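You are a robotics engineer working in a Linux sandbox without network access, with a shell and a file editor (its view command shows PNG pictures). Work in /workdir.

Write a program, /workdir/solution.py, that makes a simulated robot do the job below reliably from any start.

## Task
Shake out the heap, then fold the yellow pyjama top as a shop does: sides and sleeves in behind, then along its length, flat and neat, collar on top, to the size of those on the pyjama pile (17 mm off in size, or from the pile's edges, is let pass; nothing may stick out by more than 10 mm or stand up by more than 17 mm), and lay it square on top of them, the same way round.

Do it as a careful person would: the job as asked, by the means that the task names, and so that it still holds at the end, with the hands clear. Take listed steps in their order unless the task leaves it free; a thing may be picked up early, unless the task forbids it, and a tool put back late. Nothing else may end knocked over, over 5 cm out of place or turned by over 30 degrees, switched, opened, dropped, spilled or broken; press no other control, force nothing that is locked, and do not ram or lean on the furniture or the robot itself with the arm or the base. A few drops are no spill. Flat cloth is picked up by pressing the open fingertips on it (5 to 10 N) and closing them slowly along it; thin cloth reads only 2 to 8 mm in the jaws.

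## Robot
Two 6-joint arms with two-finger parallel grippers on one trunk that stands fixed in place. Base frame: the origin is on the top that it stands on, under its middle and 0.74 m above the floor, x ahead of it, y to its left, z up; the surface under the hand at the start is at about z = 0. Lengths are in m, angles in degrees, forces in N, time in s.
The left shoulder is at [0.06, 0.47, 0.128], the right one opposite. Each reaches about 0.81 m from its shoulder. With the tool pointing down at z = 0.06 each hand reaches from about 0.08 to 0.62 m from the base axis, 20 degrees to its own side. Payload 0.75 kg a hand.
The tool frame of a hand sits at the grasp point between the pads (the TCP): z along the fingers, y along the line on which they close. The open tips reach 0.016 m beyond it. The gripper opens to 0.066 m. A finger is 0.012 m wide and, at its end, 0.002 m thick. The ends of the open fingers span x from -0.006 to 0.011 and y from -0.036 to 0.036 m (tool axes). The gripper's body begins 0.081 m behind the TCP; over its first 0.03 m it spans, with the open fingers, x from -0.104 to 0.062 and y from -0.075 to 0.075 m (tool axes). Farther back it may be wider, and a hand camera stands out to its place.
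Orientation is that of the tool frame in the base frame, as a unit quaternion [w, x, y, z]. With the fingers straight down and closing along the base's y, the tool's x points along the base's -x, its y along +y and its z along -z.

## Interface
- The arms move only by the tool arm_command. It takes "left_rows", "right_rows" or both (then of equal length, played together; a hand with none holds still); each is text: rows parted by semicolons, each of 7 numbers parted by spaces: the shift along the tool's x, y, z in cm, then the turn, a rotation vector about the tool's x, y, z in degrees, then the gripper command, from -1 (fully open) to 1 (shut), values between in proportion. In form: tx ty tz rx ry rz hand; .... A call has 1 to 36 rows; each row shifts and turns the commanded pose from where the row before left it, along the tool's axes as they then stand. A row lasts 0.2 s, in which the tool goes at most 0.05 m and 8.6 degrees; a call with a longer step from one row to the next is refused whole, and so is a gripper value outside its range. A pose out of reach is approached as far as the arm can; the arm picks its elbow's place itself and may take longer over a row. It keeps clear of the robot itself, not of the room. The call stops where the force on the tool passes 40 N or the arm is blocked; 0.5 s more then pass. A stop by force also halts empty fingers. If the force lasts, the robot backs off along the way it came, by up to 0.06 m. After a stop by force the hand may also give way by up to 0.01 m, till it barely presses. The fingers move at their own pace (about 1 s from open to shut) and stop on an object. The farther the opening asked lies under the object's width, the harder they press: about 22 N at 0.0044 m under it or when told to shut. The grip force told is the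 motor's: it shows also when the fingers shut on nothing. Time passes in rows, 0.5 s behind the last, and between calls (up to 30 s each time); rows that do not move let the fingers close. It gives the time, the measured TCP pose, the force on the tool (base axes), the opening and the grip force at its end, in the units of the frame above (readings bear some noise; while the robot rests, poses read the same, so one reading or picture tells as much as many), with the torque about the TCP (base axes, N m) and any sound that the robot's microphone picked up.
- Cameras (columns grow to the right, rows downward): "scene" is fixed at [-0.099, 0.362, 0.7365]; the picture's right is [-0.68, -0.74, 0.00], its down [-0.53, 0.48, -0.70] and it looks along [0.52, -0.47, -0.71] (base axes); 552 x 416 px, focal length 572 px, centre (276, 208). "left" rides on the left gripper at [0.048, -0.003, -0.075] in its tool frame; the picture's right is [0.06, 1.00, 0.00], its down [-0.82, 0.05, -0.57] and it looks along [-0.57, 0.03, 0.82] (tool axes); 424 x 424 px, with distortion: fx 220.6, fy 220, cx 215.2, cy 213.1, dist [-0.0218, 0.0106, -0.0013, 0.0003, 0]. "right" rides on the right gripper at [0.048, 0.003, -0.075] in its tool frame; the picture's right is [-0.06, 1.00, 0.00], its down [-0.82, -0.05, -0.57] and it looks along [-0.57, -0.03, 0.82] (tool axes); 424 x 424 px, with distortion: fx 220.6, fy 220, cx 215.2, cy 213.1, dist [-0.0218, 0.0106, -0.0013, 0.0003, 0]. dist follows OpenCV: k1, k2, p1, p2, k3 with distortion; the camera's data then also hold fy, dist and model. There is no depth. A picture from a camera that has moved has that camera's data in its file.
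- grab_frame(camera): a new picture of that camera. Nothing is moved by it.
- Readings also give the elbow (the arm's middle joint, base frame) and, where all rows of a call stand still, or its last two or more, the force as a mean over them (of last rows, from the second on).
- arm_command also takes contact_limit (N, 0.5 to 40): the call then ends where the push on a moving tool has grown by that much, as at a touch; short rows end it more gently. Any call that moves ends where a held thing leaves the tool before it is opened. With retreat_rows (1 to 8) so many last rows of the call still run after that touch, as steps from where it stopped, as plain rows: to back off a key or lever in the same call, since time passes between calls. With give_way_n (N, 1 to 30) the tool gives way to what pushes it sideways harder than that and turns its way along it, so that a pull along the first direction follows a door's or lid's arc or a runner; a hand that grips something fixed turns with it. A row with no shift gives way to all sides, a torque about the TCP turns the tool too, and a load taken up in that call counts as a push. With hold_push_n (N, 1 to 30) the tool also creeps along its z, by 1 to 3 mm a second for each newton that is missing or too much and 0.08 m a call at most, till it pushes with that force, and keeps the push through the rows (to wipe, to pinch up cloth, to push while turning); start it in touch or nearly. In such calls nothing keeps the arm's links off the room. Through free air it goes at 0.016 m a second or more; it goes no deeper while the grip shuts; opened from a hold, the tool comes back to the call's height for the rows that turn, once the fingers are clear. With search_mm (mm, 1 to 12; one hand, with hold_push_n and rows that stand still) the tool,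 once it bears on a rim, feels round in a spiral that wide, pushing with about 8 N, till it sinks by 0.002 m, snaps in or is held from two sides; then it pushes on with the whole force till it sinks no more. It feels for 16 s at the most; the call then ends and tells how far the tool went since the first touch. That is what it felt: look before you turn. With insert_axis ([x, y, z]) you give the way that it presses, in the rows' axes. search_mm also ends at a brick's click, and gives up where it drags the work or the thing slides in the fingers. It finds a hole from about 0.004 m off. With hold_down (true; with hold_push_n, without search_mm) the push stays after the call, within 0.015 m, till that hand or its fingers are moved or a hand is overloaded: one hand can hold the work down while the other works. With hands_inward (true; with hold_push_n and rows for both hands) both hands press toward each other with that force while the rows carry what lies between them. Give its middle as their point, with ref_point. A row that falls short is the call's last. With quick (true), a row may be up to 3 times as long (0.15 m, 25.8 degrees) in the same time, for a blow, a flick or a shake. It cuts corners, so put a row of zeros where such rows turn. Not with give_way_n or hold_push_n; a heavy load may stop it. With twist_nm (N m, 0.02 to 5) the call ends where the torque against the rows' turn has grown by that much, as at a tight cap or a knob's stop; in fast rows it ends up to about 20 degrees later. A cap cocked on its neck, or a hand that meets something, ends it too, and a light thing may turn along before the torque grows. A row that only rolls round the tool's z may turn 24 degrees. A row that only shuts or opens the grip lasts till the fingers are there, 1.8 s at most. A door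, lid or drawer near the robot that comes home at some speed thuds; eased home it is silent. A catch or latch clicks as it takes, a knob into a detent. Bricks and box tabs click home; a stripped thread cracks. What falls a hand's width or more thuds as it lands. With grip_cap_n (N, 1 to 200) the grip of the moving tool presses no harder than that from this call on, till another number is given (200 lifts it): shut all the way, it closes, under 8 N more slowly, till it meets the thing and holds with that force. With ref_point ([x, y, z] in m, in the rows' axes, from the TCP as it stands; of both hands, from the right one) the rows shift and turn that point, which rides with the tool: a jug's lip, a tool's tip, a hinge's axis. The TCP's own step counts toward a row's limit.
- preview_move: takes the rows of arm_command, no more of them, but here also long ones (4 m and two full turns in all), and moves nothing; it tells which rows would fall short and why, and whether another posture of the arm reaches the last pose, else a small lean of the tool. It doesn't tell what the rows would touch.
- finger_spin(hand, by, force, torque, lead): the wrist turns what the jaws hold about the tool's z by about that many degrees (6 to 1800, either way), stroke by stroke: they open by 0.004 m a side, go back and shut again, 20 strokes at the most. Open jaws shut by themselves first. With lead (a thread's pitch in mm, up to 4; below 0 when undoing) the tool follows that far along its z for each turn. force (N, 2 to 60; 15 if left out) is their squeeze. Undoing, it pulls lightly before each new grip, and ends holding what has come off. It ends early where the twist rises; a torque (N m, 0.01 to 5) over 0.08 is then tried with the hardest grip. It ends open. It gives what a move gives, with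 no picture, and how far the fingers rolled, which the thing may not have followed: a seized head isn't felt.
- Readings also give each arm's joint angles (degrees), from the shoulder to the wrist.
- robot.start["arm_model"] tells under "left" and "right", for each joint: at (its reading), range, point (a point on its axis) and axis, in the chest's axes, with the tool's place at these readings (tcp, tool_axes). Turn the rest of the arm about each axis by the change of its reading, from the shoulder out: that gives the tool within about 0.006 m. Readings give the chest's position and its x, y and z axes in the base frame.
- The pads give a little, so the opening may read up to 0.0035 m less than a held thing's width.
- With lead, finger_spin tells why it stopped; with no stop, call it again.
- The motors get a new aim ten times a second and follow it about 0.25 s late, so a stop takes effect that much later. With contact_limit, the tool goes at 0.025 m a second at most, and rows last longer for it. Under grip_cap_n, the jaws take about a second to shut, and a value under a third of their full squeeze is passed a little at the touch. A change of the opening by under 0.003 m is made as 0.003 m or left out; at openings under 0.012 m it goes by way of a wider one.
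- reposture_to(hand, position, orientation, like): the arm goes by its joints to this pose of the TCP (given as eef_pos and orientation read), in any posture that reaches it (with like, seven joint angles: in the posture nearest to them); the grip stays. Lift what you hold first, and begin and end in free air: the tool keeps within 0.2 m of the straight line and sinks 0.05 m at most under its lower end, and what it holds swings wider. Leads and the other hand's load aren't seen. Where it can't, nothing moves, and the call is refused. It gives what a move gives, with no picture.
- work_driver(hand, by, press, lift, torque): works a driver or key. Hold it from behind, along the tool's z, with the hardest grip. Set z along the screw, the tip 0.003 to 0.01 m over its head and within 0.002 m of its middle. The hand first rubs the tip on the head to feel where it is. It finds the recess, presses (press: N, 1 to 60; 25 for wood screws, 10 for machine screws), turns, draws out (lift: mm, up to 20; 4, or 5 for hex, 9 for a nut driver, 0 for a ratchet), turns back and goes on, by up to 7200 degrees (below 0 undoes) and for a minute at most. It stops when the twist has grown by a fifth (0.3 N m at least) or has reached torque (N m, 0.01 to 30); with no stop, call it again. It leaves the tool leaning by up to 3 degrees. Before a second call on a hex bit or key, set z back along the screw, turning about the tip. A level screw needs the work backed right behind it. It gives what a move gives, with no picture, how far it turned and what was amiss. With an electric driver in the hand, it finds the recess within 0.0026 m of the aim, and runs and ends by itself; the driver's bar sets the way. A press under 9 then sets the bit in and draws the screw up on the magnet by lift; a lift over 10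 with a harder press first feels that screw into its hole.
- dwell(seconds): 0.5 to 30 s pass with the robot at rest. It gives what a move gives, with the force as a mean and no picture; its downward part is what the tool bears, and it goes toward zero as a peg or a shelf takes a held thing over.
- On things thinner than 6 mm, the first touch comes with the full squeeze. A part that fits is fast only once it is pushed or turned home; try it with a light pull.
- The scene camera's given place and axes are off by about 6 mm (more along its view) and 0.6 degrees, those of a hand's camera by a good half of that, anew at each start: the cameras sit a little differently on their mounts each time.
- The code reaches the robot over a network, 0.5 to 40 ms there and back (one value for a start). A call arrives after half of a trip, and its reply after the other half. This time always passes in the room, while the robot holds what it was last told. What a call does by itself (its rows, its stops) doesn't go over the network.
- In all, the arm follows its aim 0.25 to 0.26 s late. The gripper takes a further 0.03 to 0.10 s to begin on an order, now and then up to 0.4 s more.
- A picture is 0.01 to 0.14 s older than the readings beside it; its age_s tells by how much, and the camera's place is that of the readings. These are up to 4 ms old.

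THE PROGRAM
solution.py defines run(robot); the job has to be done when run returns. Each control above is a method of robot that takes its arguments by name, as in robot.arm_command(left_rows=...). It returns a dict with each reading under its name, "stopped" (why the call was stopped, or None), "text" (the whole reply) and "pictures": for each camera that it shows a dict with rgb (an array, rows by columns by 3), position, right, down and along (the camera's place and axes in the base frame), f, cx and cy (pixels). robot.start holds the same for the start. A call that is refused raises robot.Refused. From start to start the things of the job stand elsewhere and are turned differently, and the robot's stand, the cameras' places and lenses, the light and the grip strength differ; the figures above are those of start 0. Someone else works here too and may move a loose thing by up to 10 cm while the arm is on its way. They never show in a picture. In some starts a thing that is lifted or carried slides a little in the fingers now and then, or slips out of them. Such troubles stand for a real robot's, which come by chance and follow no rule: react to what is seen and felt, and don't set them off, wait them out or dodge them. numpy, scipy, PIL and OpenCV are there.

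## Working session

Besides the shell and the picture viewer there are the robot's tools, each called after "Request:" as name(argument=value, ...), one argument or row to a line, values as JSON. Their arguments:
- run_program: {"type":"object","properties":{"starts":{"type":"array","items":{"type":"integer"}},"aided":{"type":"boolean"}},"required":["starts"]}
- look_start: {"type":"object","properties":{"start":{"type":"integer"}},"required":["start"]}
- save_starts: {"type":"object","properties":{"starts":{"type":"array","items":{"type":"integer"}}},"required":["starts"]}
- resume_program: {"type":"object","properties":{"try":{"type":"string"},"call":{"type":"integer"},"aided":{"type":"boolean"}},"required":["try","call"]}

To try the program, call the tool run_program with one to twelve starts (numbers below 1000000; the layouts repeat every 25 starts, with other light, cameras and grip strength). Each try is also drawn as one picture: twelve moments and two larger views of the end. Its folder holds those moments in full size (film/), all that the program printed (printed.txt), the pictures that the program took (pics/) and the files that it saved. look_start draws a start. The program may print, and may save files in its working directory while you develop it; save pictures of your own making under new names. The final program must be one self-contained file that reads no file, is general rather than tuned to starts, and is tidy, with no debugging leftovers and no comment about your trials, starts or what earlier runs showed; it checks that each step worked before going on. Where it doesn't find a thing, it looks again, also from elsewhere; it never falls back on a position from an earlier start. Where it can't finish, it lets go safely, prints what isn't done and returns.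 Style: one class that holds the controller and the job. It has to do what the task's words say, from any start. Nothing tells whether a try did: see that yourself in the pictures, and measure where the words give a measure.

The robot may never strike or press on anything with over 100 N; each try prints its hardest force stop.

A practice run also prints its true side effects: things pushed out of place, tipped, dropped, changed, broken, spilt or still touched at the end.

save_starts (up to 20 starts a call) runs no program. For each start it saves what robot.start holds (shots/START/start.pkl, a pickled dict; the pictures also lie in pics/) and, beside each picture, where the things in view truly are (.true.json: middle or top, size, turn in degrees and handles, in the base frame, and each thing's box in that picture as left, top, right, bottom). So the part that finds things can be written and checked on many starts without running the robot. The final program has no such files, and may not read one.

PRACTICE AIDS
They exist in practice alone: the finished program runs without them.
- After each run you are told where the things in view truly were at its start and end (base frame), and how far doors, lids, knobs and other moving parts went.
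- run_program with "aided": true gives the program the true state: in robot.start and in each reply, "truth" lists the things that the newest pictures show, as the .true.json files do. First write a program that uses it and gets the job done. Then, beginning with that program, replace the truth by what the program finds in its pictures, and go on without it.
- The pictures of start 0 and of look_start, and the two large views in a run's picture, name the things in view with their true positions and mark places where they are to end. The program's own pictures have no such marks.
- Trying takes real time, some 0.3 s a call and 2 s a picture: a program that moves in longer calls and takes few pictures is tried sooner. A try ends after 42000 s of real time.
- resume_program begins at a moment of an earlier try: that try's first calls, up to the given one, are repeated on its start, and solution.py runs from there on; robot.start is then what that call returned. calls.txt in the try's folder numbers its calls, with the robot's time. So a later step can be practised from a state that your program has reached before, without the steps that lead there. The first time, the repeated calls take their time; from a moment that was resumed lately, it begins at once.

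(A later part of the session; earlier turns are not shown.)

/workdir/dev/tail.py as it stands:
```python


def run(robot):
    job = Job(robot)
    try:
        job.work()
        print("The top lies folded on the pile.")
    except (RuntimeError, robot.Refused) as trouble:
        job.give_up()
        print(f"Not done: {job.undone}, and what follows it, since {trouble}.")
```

View /workdir/pics/v.png

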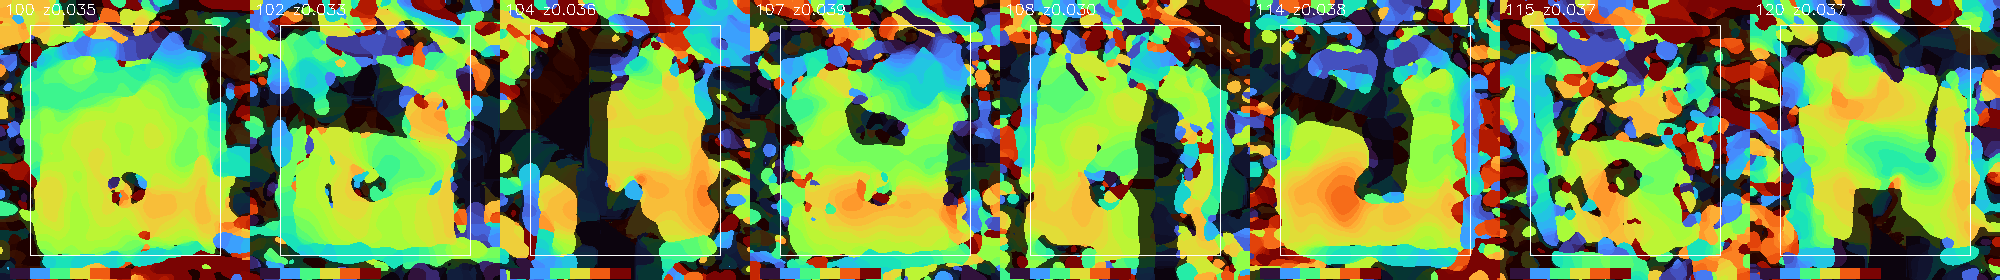

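```bash
cd /workdir/dev; ls -la; wc -l core_*.py job.py tail.py devrun.py
```

```text
total 436
drwxr-xr-x 3 agent agent  4096 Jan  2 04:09 .
drwxr-xr-x 7 agent agent  4096 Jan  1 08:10 ..
-rw-r--r-- 1 agent agent  2084 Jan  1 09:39 ba.py
-rw-r--r-- 1 agent agent  2032 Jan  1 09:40 ba2.py
-rw-r--r-- 1 agent agent  3124 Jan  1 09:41 ba3.py
-rw-r--r-- 1 agent agent 12295 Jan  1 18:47 core_arm.py
-rw-r--r-- 1 agent agent 12062 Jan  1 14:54 core_arm_v3.py
-rw-r--r-- 1 agent agent  4845 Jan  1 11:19 core_cam.py
-rw-r--r-- 1 agent agent 13134 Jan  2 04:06 core_head.py
-rw-r--r-- 1 agent agent  5413 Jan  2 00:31 core_plan.py
-rw-r--r-- 1 agent agent 12161 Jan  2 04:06 core_see.py
-rw-r--r-- 1 agent agent  5160 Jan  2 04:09 devrun.py
-rw-r--r-- 1 agent agent  1383 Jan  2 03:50 dr.py
-rw-r--r-- 1 agent agent  1449 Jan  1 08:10 e1.py
-rw-r--r-- 1 agent agent  2498 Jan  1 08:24 e2.py
-rw-r--r-- 1 agent agent  2037 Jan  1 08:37 e3.py
-rw-r--r-- 1 agent agent  4047 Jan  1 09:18 e4.py
-rw-r--r-- 1 agent agent  5083 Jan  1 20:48 e5.py
-rw-r--r-- 1 agent agent  1530 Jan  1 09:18 fake.py
-rw-r--r-- 1 agent agent  7368 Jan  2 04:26 fake2.py
-rwxr-xr-x 1 agent agent   368 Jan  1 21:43 fk
-rw-r--r-- 1 agent agent   777 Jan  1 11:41 gv.py
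-rw-r--r-- 1 agent agent  2238 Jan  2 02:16 hm.py
-rw-r--r-- 1 agent agent 43605 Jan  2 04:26 job.py
-rw-r--r-- 1 agent agent 14423 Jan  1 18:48 job_cloth.py
-rw-r--r-- 1 agent agent 14103 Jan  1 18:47 job_cloth_v5.py
-rw-r--r-- 1 agent agent  1690 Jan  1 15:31 job_pile.py
-rw-r--r-- 1 agent agent  1672 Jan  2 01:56 lays.py
-rw-r--r-- 1 agent agent 10882 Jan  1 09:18 lib0.py
-rwxr-xr-x 1 agent agent   112 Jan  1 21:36 mk
-rw-r--r-- 1 agent agent  1431 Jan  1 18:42 mv.py
drwxr-xr-x 2 agent agent  4096 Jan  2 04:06 old
-rw-r--r-- 1 agent agent  1906 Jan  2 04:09 pf.py
-rw-r--r-- 1 agent agent  1556 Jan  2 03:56 ph.py
-rw-r--r-- 1 agent agent   614 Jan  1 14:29 piles.json
-rw-r--r-- 1 agent agent  1398 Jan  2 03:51 pk.py
-rwxr-xr-x 1 agent agent   283 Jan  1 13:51 pn
-rw-r--r-- 1 agent agent  2549 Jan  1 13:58 push.py
-rw-r--r-- 1 agent agent  1797 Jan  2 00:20 pv.py
-rw-r--r-- 1 agent agent     2 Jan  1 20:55 queue.json
-rw-r--r-- 1 agent agent   966 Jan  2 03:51 rw.py
-rw-r--r-- 1 agent agent  1546 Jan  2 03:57 sf.py
-rw-r--r-- 1 agent agent  1114 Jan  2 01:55 st.py
-rw-r--r-- 1 agent agent   744 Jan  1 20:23 sv.py
-rw-r--r-- 1 agent agent   272 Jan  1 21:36 tail.py
-rw-r--r-- 1 agent agent  1750 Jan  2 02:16 tl.py
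-rw-r--r-- 1 agent agent  1525 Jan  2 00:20 tri.py
-rw-r--r-- 1 agent agent    32 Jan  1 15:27 v0.py
-rw-r--r-- 1 agent agent   289 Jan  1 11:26 v1.py
-rw-r--r-- 1 agent agent   388 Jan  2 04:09 v10.py
-rw-r--r-- 1 agent agent   521 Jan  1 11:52 v2.py
-rw-r--r-- 1 agent agent   520 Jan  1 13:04 v3.py
-rw-r--r-- 1 agent agent   459 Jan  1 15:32 v4.py
-rw-r--r-- 1 agent agent   516 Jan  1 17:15 v5.py
-rw-r--r-- 1 agent agent   543 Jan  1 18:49 v6.py
-rw-r--r-- 1 agent agent   348 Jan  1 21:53 v7.py
-rw-r--r-- 1 agent agent   654 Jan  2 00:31 v8.py
-rw-r--r-- 1 agent agent   545 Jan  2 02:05 v9.py
-rw-r--r-- 1 agent agent  2786 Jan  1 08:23 vw.py
-rw-r--r-- 1 agent agent 11336 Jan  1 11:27 x1.py
-rw-r--r-- 1 agent agent 12833 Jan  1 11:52 x2.py
-rw-r--r-- 1 agent agent 11118 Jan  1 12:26 x3.py
-rw-r--r-- 1 agent agent 13109 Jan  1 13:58 xp.py
-rw-r--r-- 1 agent agent   710 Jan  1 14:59 xp2.py
   221 core_arm.py
   220 core_arm_v3.py
    90 core_cam.py
   276 core_head.py
   104 core_plan.py
   244 core_see.py
   736 job.py
    10 tail.py
   110 devrun.py
  2011 total
```

```bash
cd /workdir/dev; sed -n 1,420p job.py
```

```text
class Job:
    """Drives the two arms and their cameras through the job."""

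    def __init__(self, robot):
        self.robot, self.reply = robot, robot.start
        self.errors = {camera: np.zeros(12) for camera in HANDS + ("scene",)}
        self.sent = {hand: self.reading(hand) for hand in HANDS}
        self.opening = {hand: FULL_OPENING for hand in HANDS}
        self.pressed = set()  # Hands whose aim has shifted by pressing.
        self.cloth = None  # The top as last seen, until it is touched.
        self.free_end = None  # The heading toward the end by which the top is best shaken open.
        self.home = self.pile = None  # Where the pile belongs, and where it is.
        self.undone = "shaking out the heap"

    # ---- Arms. Plans are made in true poses; the arms are told, and read, poses that carry their joints' errors.

    def reading(self, hand):
        return vec(*self.reply[hand + "_eef_pos"]), Rotation.from_quat(np.roll(self.reply[hand + "_orientation"], -1)).as_matrix()

    def with_errors(self, hand, pose, sign):
        return forward_kinematics(hand, inverse_kinematics(hand, *pose) + sign * np.degrees(self.errors[hand][:6]))[:2]

    def aim(self, hand):
        """The true pose that the hand was last sent to."""
        return self.with_errors(hand, self.sent[hand], 1)

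    def tips(self, hand):
        """Where the fingertips truly are."""
        p, R = self.with_errors(hand, self.reading(hand), 1)
        return p + TIP * R[:, 2]

    def here(self, hand):
        """The fingertips' place and the axes that the hand was last sent to."""
        p, R = self.aim(hand)
        return p + TIP * R[:, 2], R

    def gap(self, hand):
        return self.reply[hand + "_finger_gap"]

    def send(self, paths, **options):
        """Plays a list of true poses with openings per hand; returns why it was stopped, if it was."""
        reach = 3 if options.get("quick") else 1
        rows, ends = {hand: [] for hand in paths}, {hand: [] for hand in paths}
        last = {hand: self.sent[hand] for hand in paths}
        for steps in zip(*paths.values()):
            goals = {hand: self.with_errors(hand, step[:2], -1) for hand, step in zip(paths, steps)}
            parts = max(rows_between(last[hand], goals[hand], 0.0495 * reach, 8.5 * reach) for hand in paths)
            for hand, step in zip(paths, steps):
                for p, R in [between(last[hand], goals[hand], k / parts) for k in range(1, parts + 1)]:
                    q, S = last[hand]
                    numbers = (*(100 * (p - q) @ S), *np.degrees(rotvec(S.T @ R)), 1 - 2 * step[2] / FULL_OPENING)
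                    rows[hand].append(" ".join(f"{number:.4f}" for number in numbers))
                    ends[hand].append(((p, R), step[2]))
                    last[hand] = p, R
        for first in range(0, max(map(len, rows.values())), 36):
            self.reply = self.robot.arm_command(**{hand + "_rows": "; ".join(rows[hand][first:first + 36]) for hand in paths}, **options)
            for hand in paths:
                self.sent[hand], self.opening[hand] = ends[hand][first:first + 36][-1]
            if self.reply["stopped"]:
                self.sent.update({hand: self.reading(hand) for hand in paths})
                return self.reply["stopped"]
        return None

    def route(self, legs, start=None):
        """Poses, row by row, along straight legs; raises where an arm cannot follow or the hands come too near.

        A leg maps hands to (fingertip position, axes, opening), and may hold a "pace" (m a row) and a least number of "rows".
        """
        hands = [hand for hand in HANDS if any(hand in leg for leg in legs)]
        now = {hand: (start or {}).get(hand) or (*self.aim(hand), self.opening[hand]) for hand in HANDS}
        paths = {hand: [] for hand in hands}
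        for leg in legs:
            goals = dict(now)
            rolls = {hand: inverse_kinematics(hand, *now[hand][:2])[5] for hand in hands}
            for lean in range(0, 45, 4):
                for hand in set(hands) & set(leg):
                    tips, R, opening = leg[hand]
                    goals[hand] = (*reaching(hand, tips, turn(along(-90 * SIDE[hand] - 90), lean) @ R, rolls[hand]), opening)
                if clearance(goals["left"][:2], goals["right"][:2]) > 0.03:
                    break
            count = max(leg.get("rows", 1), *(rows_between(now[hand], goals[hand], leg.get("pace", 0.047), 8.2 * max(1, leg.get("pace", 0) / 0.05))
                                              for hand in hands))
            for hand in hands:
                for k in range(1, count + 1):
                    p, R = between(now[hand], goals[hand], k / count)
                    R = leant_into_reach(hand, p, R, 0.2, rolls[hand])
                    rolls[hand] = inverse_kinematics(hand, p, R)[5]
                    paths[hand].append((p, R, goals[hand][2]))
            now = goals
        if not self.apart(paths):
            raise RuntimeError("the hands would meet")
        return paths

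    def apart(self, paths):
        count = max(map(len, paths.values()))
        left, right = (paths.get(hand) or [self.aim(hand)] * count for hand in HANDS)
        return all(np.linalg.norm(a[0] - b[0]) > 0.45 or clearance(a[:2], b[:2]) > 0.015 for a, b in zip(left, right))

    def move(self, *legs, **options):
        return self.send(self.route(legs), **options)

    def swing(self, goals, parted=False):
        """Takes empty hands through free air, by their joints, to (TCP, axes, opening)."""
        ends = {hand: (inverse_kinematics(hand, *self.aim(hand)), inverse_kinematics(hand, *goal[:2])) for hand, goal in goals.items()}

        def poses(hand, count):
            return [forward_kinematics(hand, off_the_wall(hand, q))[:2] for q in np.linspace(*ends[hand], count + 1)]

        count = max(1, *(math.ceil(1.05 * sum(rows_between(a, b, 0.00495, 0.85) for a, b in zip(way, way[1:])) / 10)
                         for way in (poses(hand, 4) for hand in goals)))
        paths = {hand: [(*pose, goals[hand][2]) for pose in poses(hand, count)[1:]] for hand in goals}
        if len(paths) == 2 and not self.apart(paths):
            first = next((hand for hand in HANDS if self.apart({hand: paths[hand]})), None)
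            if first:
                self.swing({first: goals[first]})
                return self.swing({OTHER[first]: goals[OTHER[first]]})
            if parted:
                raise RuntimeError("the hands would meet")
            away = 0.07 * unit(self.here("left")[0] - self.here("right")[0])
            self.move({hand: (self.here(hand)[0] + SIDE[hand] * away + 0.05 * UP, self.here(hand)[1], self.opening[hand]) for hand in HANDS})
            return self.swing(goals, parted=True)
        if self.send(paths):
            raise RuntimeError("a hand was held up on its way")
        for hand in goals:
            if hand in self.pressed or np.linalg.norm(self.reading(hand)[0] - self.sent[hand][0]) > 0.02:
                self.settle(hand)

    # ---- Cameras.

    def take(self, camera):
        picture = dict(self.robot.grab_frame(camera=camera)["pictures"][camera], camera=camera)
        picture["position"], picture["axes"] = vec(*picture["position"]), camera_axes(picture)
        if camera in HANDS:
            picture["joints"] = vec(*self.reply[camera + "_joint angles"])[[0, 1, 3, 4, 5, 6]] * JOINT_SIGN[camera]
        return picture

    def placed(self, picture):
        picture["place"], picture["view"] = corrected_camera(picture, self.errors[picture["camera"]])
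        picture["layers"] = colour_layers(picture)
        return picture

    def view_from(self, views):
        """Pictures from poses (TCP, axes) of one hand or both."""
        self.swing({hand: (*pose, FULL_OPENING) for hand, pose in views.items()})
        return [self.take(hand) for hand in views]

    def park(self, *hands):
        self.swing({hand: (*view_pose(hand, vec(0.33, 0.33 * SIDE[hand], 0.34), vec(0.33, 0.0, 0.0)), FULL_OPENING) for hand in hands})

    def settle(self, hand):
        """Restates the hand's aim outright, as pressing shifts it by an amount that is not told."""
        p, R = self.sent[hand]
        self.reply = self.robot.reposture_to(hand=hand, position=p.tolist(), orientation=np.roll(Rotation.from_matrix(R).as_quat(), 1).tolist(),
                                             like=list(self.reply[hand + "_joint angles"]))
        self.pressed.discard(hand)

    def take_bearings(self):
        """Looks at the table from many sides, and finds the errors of the joints from what the pictures have in common."""
        pictures = []
        for rounds in range(3):
            for hand in HANDS:
                self.park(*HANDS)
                for pose in bearing_views(hand, rounds):
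                    pictures += self.view_from({hand: pose})
                pictures.append(self.take("scene"))
            self.errors, support = calibrate(pictures)
            if min(support[hand] for hand in HANDS) > 500:
                return [self.placed(picture) for picture in pictures if picture["camera"] in HANDS]
        raise RuntimeError("the cameras show too little to take their bearings from")

    def survey(self, centre, radius=0.25, level=0.0):
        """Pictures of the table round a centre, by both hands."""
        pictures, height = [], min(0.38, level + 0.05 + 1.3 * radius)
        for ahead, across in ((-1, -0.3), (0, 0.3), (1, 0.0)):
            pictures += self.view_from({
                hand: view_pose(hand, vec(centre[0] - 0.03 + 0.4 * ahead * radius, centre[1] + (0.09 + 0.32 * radius) * SIDE[hand], height),
                                vec(centre[0] + 0.55 * ahead * radius, centre[1] - across * radius * SIDE[hand], level))
                for hand in HANDS})
        return [self.placed(picture) for picture in pictures]

    def look_down(self, centre, level):
        """Pictures by the right hand from all round a place that is too far for the left."""
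        pictures = []
        for ahead, across in ((-0.1, 0.0), (0.0, 0.09), (-0.02, -0.1), (0.05, 0.0)):
            target = vec(centre[0], centre[1], level)
            pictures += self.view_from({"right": view_pose("right", target + (ahead, across, 0.25), target)})
        return [self.placed(picture) for picture in pictures]

    def look(self, centre, radius, height, level=0.0):
        """The top as it lies now, outlined at a height; where it is not all in view, looks from elsewhere too."""
        pictures = self.survey(centre, radius, level)
        for elsewhere in ((0.35, 0.05), (0.35, -0.2), (0.35, 0.25), None):
            self.cloth = cloth_in(pictures, height)
            if self.cloth["whole"]:
                return self.cloth
            if elsewhere:
                pictures += self.survey(elsewhere)
        raise RuntimeError("the yellow top is not to be seen")

    # ---- Taking hold of cloth, carrying it and letting it go.

    def pinch(self, grasps, style=EDGE_PINCH, goals=None, level=0.0, doubt=0.0):
        """Presses the open fingertips on the cloth and closes them along it, deeper in after a miss.

        A grasp is (point of the edge, direction into the cloth), on a surface at `level` or up to `doubt` higher.
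        Returns how far from the edge each hand holds.
        """
        grasps = {hand: (edge + (level + doubt) * UP, inward) for hand, (edge, inward) in grasps.items()}
        axes, poses = pinch_axes(grasps, style.depth * style.sweep, style.tilt, goals), {}
        for hand, (edge, inward) in grasps.items():
            closing = axes[hand][:, 1] * np.sign(axes[hand][:, 1] @ inward)
            inward, sweep = unit(closing * (1, 1, 0)), style.opening / 2 * closing * (1, 1, -1)
            poses[hand] = edge + style.depth * inward - sweep + 0.005 * UP, inward, style.sweep * sweep
        self.swing({hand: (*reaching(hand, poses[hand][0] + 0.12 * UP, R), style.opening) for hand, R in axes.items()})
        cloth, self.cloth = self.cloth, None
        if cloth and not doubt and bared(cloth, [self.placed(self.take(hand)) for hand in grasps]) > 0.001:
            raise RuntimeError("the top has been moved")
        self.move({hand: (poses[hand][0] + 0.025 * UP, R, style.opening) for hand, R in axes.items()})
        depths = {}
        for hand, R in axes.items():
            centre, inward, sweep = poses[hand]
            for deeper, aside in ((0, 0), (0.004, 0.004), (0.008, -0.004), (0.013, 0)):
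                tips = centre + deeper * inward + aside * np.cross(UP, inward)
                self.move({hand: (tips + 0.016 * UP, R, style.opening)}, {"rows": 2, hand: (tips, R, style.opening)})
                self.press_and_close(hand, sweep, doubt)
                if 0.0015 <= self.gap(hand) < 0.02:
                    depths[hand] = style.depth + deeper
                    break
                place, opening = self.here(hand)[0], self.gap(hand) + 0.02
                self.move({hand: (place, R, opening)}, {hand: (place + 0.02 * UP, R, opening)})
            else:
                raise RuntimeError("the fingers get no hold on the cloth")
        return depths

    def press_and_close(self, hand, shift, doubt):
        (p, R), opening = self.aim(hand), self.opening[hand]
        count = max(6, round(opening / 0.0075))
        path = [(p, R, opening)] * (5 + round(doubt / 0.004))
        path += [(p + min(k, count) / count * shift, R, opening * max(0, 1 - (k - 1) / count)) for k in range(1, count + 3)]
        self.pressed.add(hand)
        if self.send({hand: path}, hold_push_n=PRESS, insert_axis=(-R[2]).round(4).tolist()):
            self.send({hand: [(*self.aim(hand), 0.0)]})
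        else:
            p, R = self.sent[hand]
            self.sent[hand] = vec(p[0], p[1], self.reading(hand)[0][2] - 0.005), R

    def holds(self, hand):
        return self.opening[hand] < 0.01 and self.gap(hand) > 0.0006

    def carry(self, *legs, **options):
        paths = self.route(legs)
        if self.send(paths, **options) or not all(map(self.holds, paths)):
            raise RuntimeError("the cloth has slipped or caught")

    def shifted(self, shift, hands=HANDS):
        """A leg that moves shut hands alike."""
        return {"rows": 2, **{hand: (self.here(hand)[0] + shift, self.here(hand)[1], 0.0) for hand in hands}}

    def let_go(self, aways, opening=0.035, rise=0.04):
        """Opens the fingers and draws them away and up."""
        now = {hand: self.here(hand) for hand in aways}
        self.move({hand: (p, R, opening) for hand, (p, R) in now.items()},
                  {"rows": 2, "pace": 0.02, **{hand: (p + aways[hand] + rise * UP, R, opening) for hand, (p, R) in now.items()}},
                  {hand: (p + aways[hand] + 0.12 * UP, R, opening) for hand, (p, R) in now.items()})

    def put_down(self):
        """Lowers whatever the hands still hold, trailing it if it hangs, and takes them up, open."""
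        holding = [hand for hand in HANDS if self.holds(hand)]
        for hand in HANDS:
            if hand not in holding and (self.opening[hand] < 0.01 or self.here(hand)[0][2] < 0.1):
                with contextlib.suppress(RuntimeError):
                    self.let_go({hand: 0.03 * SIDE[hand] * along(90)})
                    self.park(hand)
        if holding:
            middle = np.mean([self.here(hand)[0] for hand in holding], 0)
            if middle[2] > 0.2:
                middle[:2], shift = (0.5 if middle[0] < 0.35 else 0.2, 0.07), -middle
            else:
                shift = -middle
            middle[2] = min(middle[2], 0.025 + self.level_at(middle))
            with contextlib.suppress(RuntimeError):
                self.move(self.shifted(middle + shift, holding))
            self.send({hand: [(*self.aim(hand), 0.035)] for hand in holding})
            self.let_go({hand: 0.0 for hand in holding})

    def persist(self, look, act):
        """Looks, and acts on what is seen; after a miss or a slip lets go and does both again."""
        for last in (False, False, True):
            seen = look()
            try:
                act(seen)
                return seen
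            except RuntimeError as trouble:
                if last:
                    raise
                print(f"While {self.undone}, {trouble}.")
                self.put_down()

    def pair(self, centre, span, axes, facing=0.0, **more):
        """A leg that takes the shut hands to either side of a point, turned together to face a heading."""
        return {**more, **{hand: (vec(*centre) + SIDE[hand] * span / 2 * along(facing + 90), turn(UP, facing) @ axes[hand], 0.0)
                           for hand in HANDS}}

    def take_end(self, end, left_side, half, goal, facing_there=0.0):
        """Pinches a square end with both hands, the left one on the given side of it, so that they can take it to a goal.

        Returns the hands' axes as for facing straight ahead, the heading they face, and how deep they hold.
        """
        facing = wrapped(end["heading"] + 90 - 90 * left_side)
        depths = self.pinch({hand: (spot(end, 0.0, left_side * SIDE[hand] * half), along(end["heading"])) for hand in HANDS},
                            goals={hand: (vec(*goal[:2], 0) + SIDE[hand] * half * along(facing_there + 90), facing_there - facing)
                                   for hand in HANDS})
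        return {hand: turn(UP, -facing) @ self.here(hand)[1] for hand in HANDS}, facing, depths

    def hang(self, centre, span, axes, facing):
        """Lifts the cloth until it hangs free, and turns it to face straight ahead."""
        turning = ((1, 0.0, 0.14), (0.7, 0.03, 0.26), (0.35, 0.05, 0.36)) if abs(facing) > 45 else ()
        self.carry(self.shifted(0.05 * UP), *(self.pair((0.34, y, z), span, axes, share * facing) for share, y, z in turning),
                   self.pair(centre, span, axes))

    def shake(self, centre, span, axes):
        self.carry(*(self.pair(centre + ahead * along(0), span, axes, pace=0.15) for ahead in (0.06, -0.06, 0.06, -0.06, 0.0)), quick=True)

    # ---- The pile. Only the right arm reaches it where it belongs, so it is slid to the middle for the laying on, and back.

    def level_at(self, point, margin=0.02):
        """The height of what lies under a point or within a margin of it: the pile or the table."""
        over = self.pile and np.all(np.abs(seen_from(self.pile, point)) < vec(self.pile["length"], self.pile["width"]) / 2 + margin)
        return PILE_TOP if over else 0.0

    def find_pile(self, expected):
        """Looks at the pile from close by; where it is not as expected, searches within the right arm's reach."""
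        places = [vec(x, y, 0) for y in (-0.38, -0.12) for x in (0.25, 0.45)]
        for place in ([expected["middle"]] if expected else []) + places:
            for _ in range(2):
                pile = pile_in(self.look_down(place, PILE_TOP))
                if pile is None:
                    break
                if pile["fit"] > 0.75 and np.linalg.norm(pile["middle"] - place) < 0.06:
                    return pile
                place = pile["middle"]
        raise RuntimeError("the pile is not to be seen")

    def find_stack(self, expected):
        """The pile's pose, going by the yellow top that lies on it."""
        for place in (expected["middle"], (expected["middle"] + self.home["middle"]) / 2, vec(0.35, -0.2, 0)):
            patch = cloth_in(self.look_down(place, PILE_TOP), PILE_TOP + 0.014)["patch"]
            end = area(patch) > 0.03 and square_end(patch, expected["width"], 0.15, expected["heading"])
            if end:
                return dict(expected, middle=spot(end, end["length"] / 2, 0), heading=end["heading"])
        raise RuntimeError("the top is not to be seen on the pile")

    def slide(self, goal):
        """Slides the pile along an arc toward a goal pose, with two open fingertips against its side."""
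        way, planned = possible_way(self.pile, goal)
        for hand, poses in planned:
            self.park(*HANDS)
            (start, first), back = poses[0], unit(poses[-2][0] - poses[-1][0])
            self.swing({hand: (*reaching(hand, start + 0.14 * UP, first), FULL_OPENING)})
            stopped = (self.move({hand: (start + 0.02 * UP, first, FULL_OPENING)}, {"rows": 2, hand: (start, first, FULL_OPENING)})
                       or self.move(*({"pace": 0.014, hand: (p, R, FULL_OPENING)} for p, R in poses[1:])))
            place, R = self.here(hand)
            self.move({hand: (place + 0.025 * back + 0.01 * UP, R, FULL_OPENING)}, {hand: (place + 0.03 * back + 0.14 * UP, R, FULL_OPENING)})
            if stopped:
                break
        self.pile = slid(self.pile, way)

    def bring_pile(self, goal, find):
        """Slides the pile to a goal pose, again where it is seen to have fallen short."""
        for _ in range(3):
            if near(self.pile, goal):
                return
            self.slide(goal)
            self.pile = find(self.pile)
        if not near(self.pile, goal):
            raise RuntimeError("the pile does not slide as it should")

    # ---- Shaking out and laying flat.

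    def see_heap(self, earlier):
        cloth = cloth_in(earlier, 0.02)
        centre = centre_of(self.look(centre_of(cloth["patch"]) if cloth["whole"] else (0.33, 0.0), 0.25, 0.02)["patch"])
        pictures = self.survey(centre, 0.15)
        sharp, rough = footprint(earlier + pictures), footprint(pictures)
        self.cloth = dict(self.cloth, patch=sharp if area(sharp) > 0.7 * area(rough) else rough, height=0.006)
        return self.cloth["patch"]

    def spread_heap(self, patch):
        """Takes the heap by the cuffs that poke out at its far ends, shakes it out and lays it down."""
        ends = dict(zip(HANDS, sorted(far_ends(patch), key=lambda end: -end[1])))
        inward = {hand: tip_of(patch, end) for hand, end in ends.items()}
        self.pinch({hand: (vec(*ends[hand], 0) + 0.018 * inward[hand], np.cross(UP, inward[hand])) for hand in HANDS}, CUFF_PINCH)
        axes = {hand: turn_to(inward[hand], 90) @ self.here(hand)[1] for hand in HANDS}
        self.carry(self.shifted(0.06 * UP))
        y, span = 0.04, 0.43
        try:
            self.carry(self.pair((0.33, y, 0.25), 0.30, axes), self.pair((0.38, y, 0.45), span, axes))
            self.shake(vec(0.38, y, 0.45), span, axes)
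            self.carry(*(self.pair((x, y, z), span, axes) for x, z in ((0.58, 0.38), (0.55, 0.31), (0.21, 0.02))))
            self.let_go({hand: 0.03 * SIDE[hand] * along(90) for hand in HANDS})
        except RuntimeError:
            self.put_down()

    def see_tangle(self):
        cloth = self.look((0.36, 0.0), 0.25, 0.008)
        centre = centre_of(cloth["patch"])
        level = self.level_at(centre)
        return self.look(centre, 0.18, level + 0.012, level)["patch"] if level else cloth["patch"]

    def fetch(self, patch):
        """Takes the top, wherever it lies, by one end with one hand, shakes it and trails it over the open table."""
        edge = outline(patch)
        self.free_end = 90.0 if self.free_end is None else self.free_end + 25.0
        end = vec(*edge[np.argmax(edge @ along(self.free_end)[:2])], 0)
        inward, hand = tip_of(patch, end[:2], 0.06), "left" if np.linalg.norm(end - SHOULDER["left"]) < 0.74 else "right"
        lowest, highest = (self.level_at(end + 0.03 * inward, margin) for margin in (-0.01, 0.04))
        self.free_end += 75.0
        self.park(*HANDS)
        self.pinch({hand: (end, inward)}, TOP_LAYER_PINCH, level=lowest, doubt=highest - lowest + 0.02)
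        self.free_end, (place, R), top = None, self.here(hand), vec(0.44, 0.12 + 0.1 * SIDE[hand], 0.48)
```

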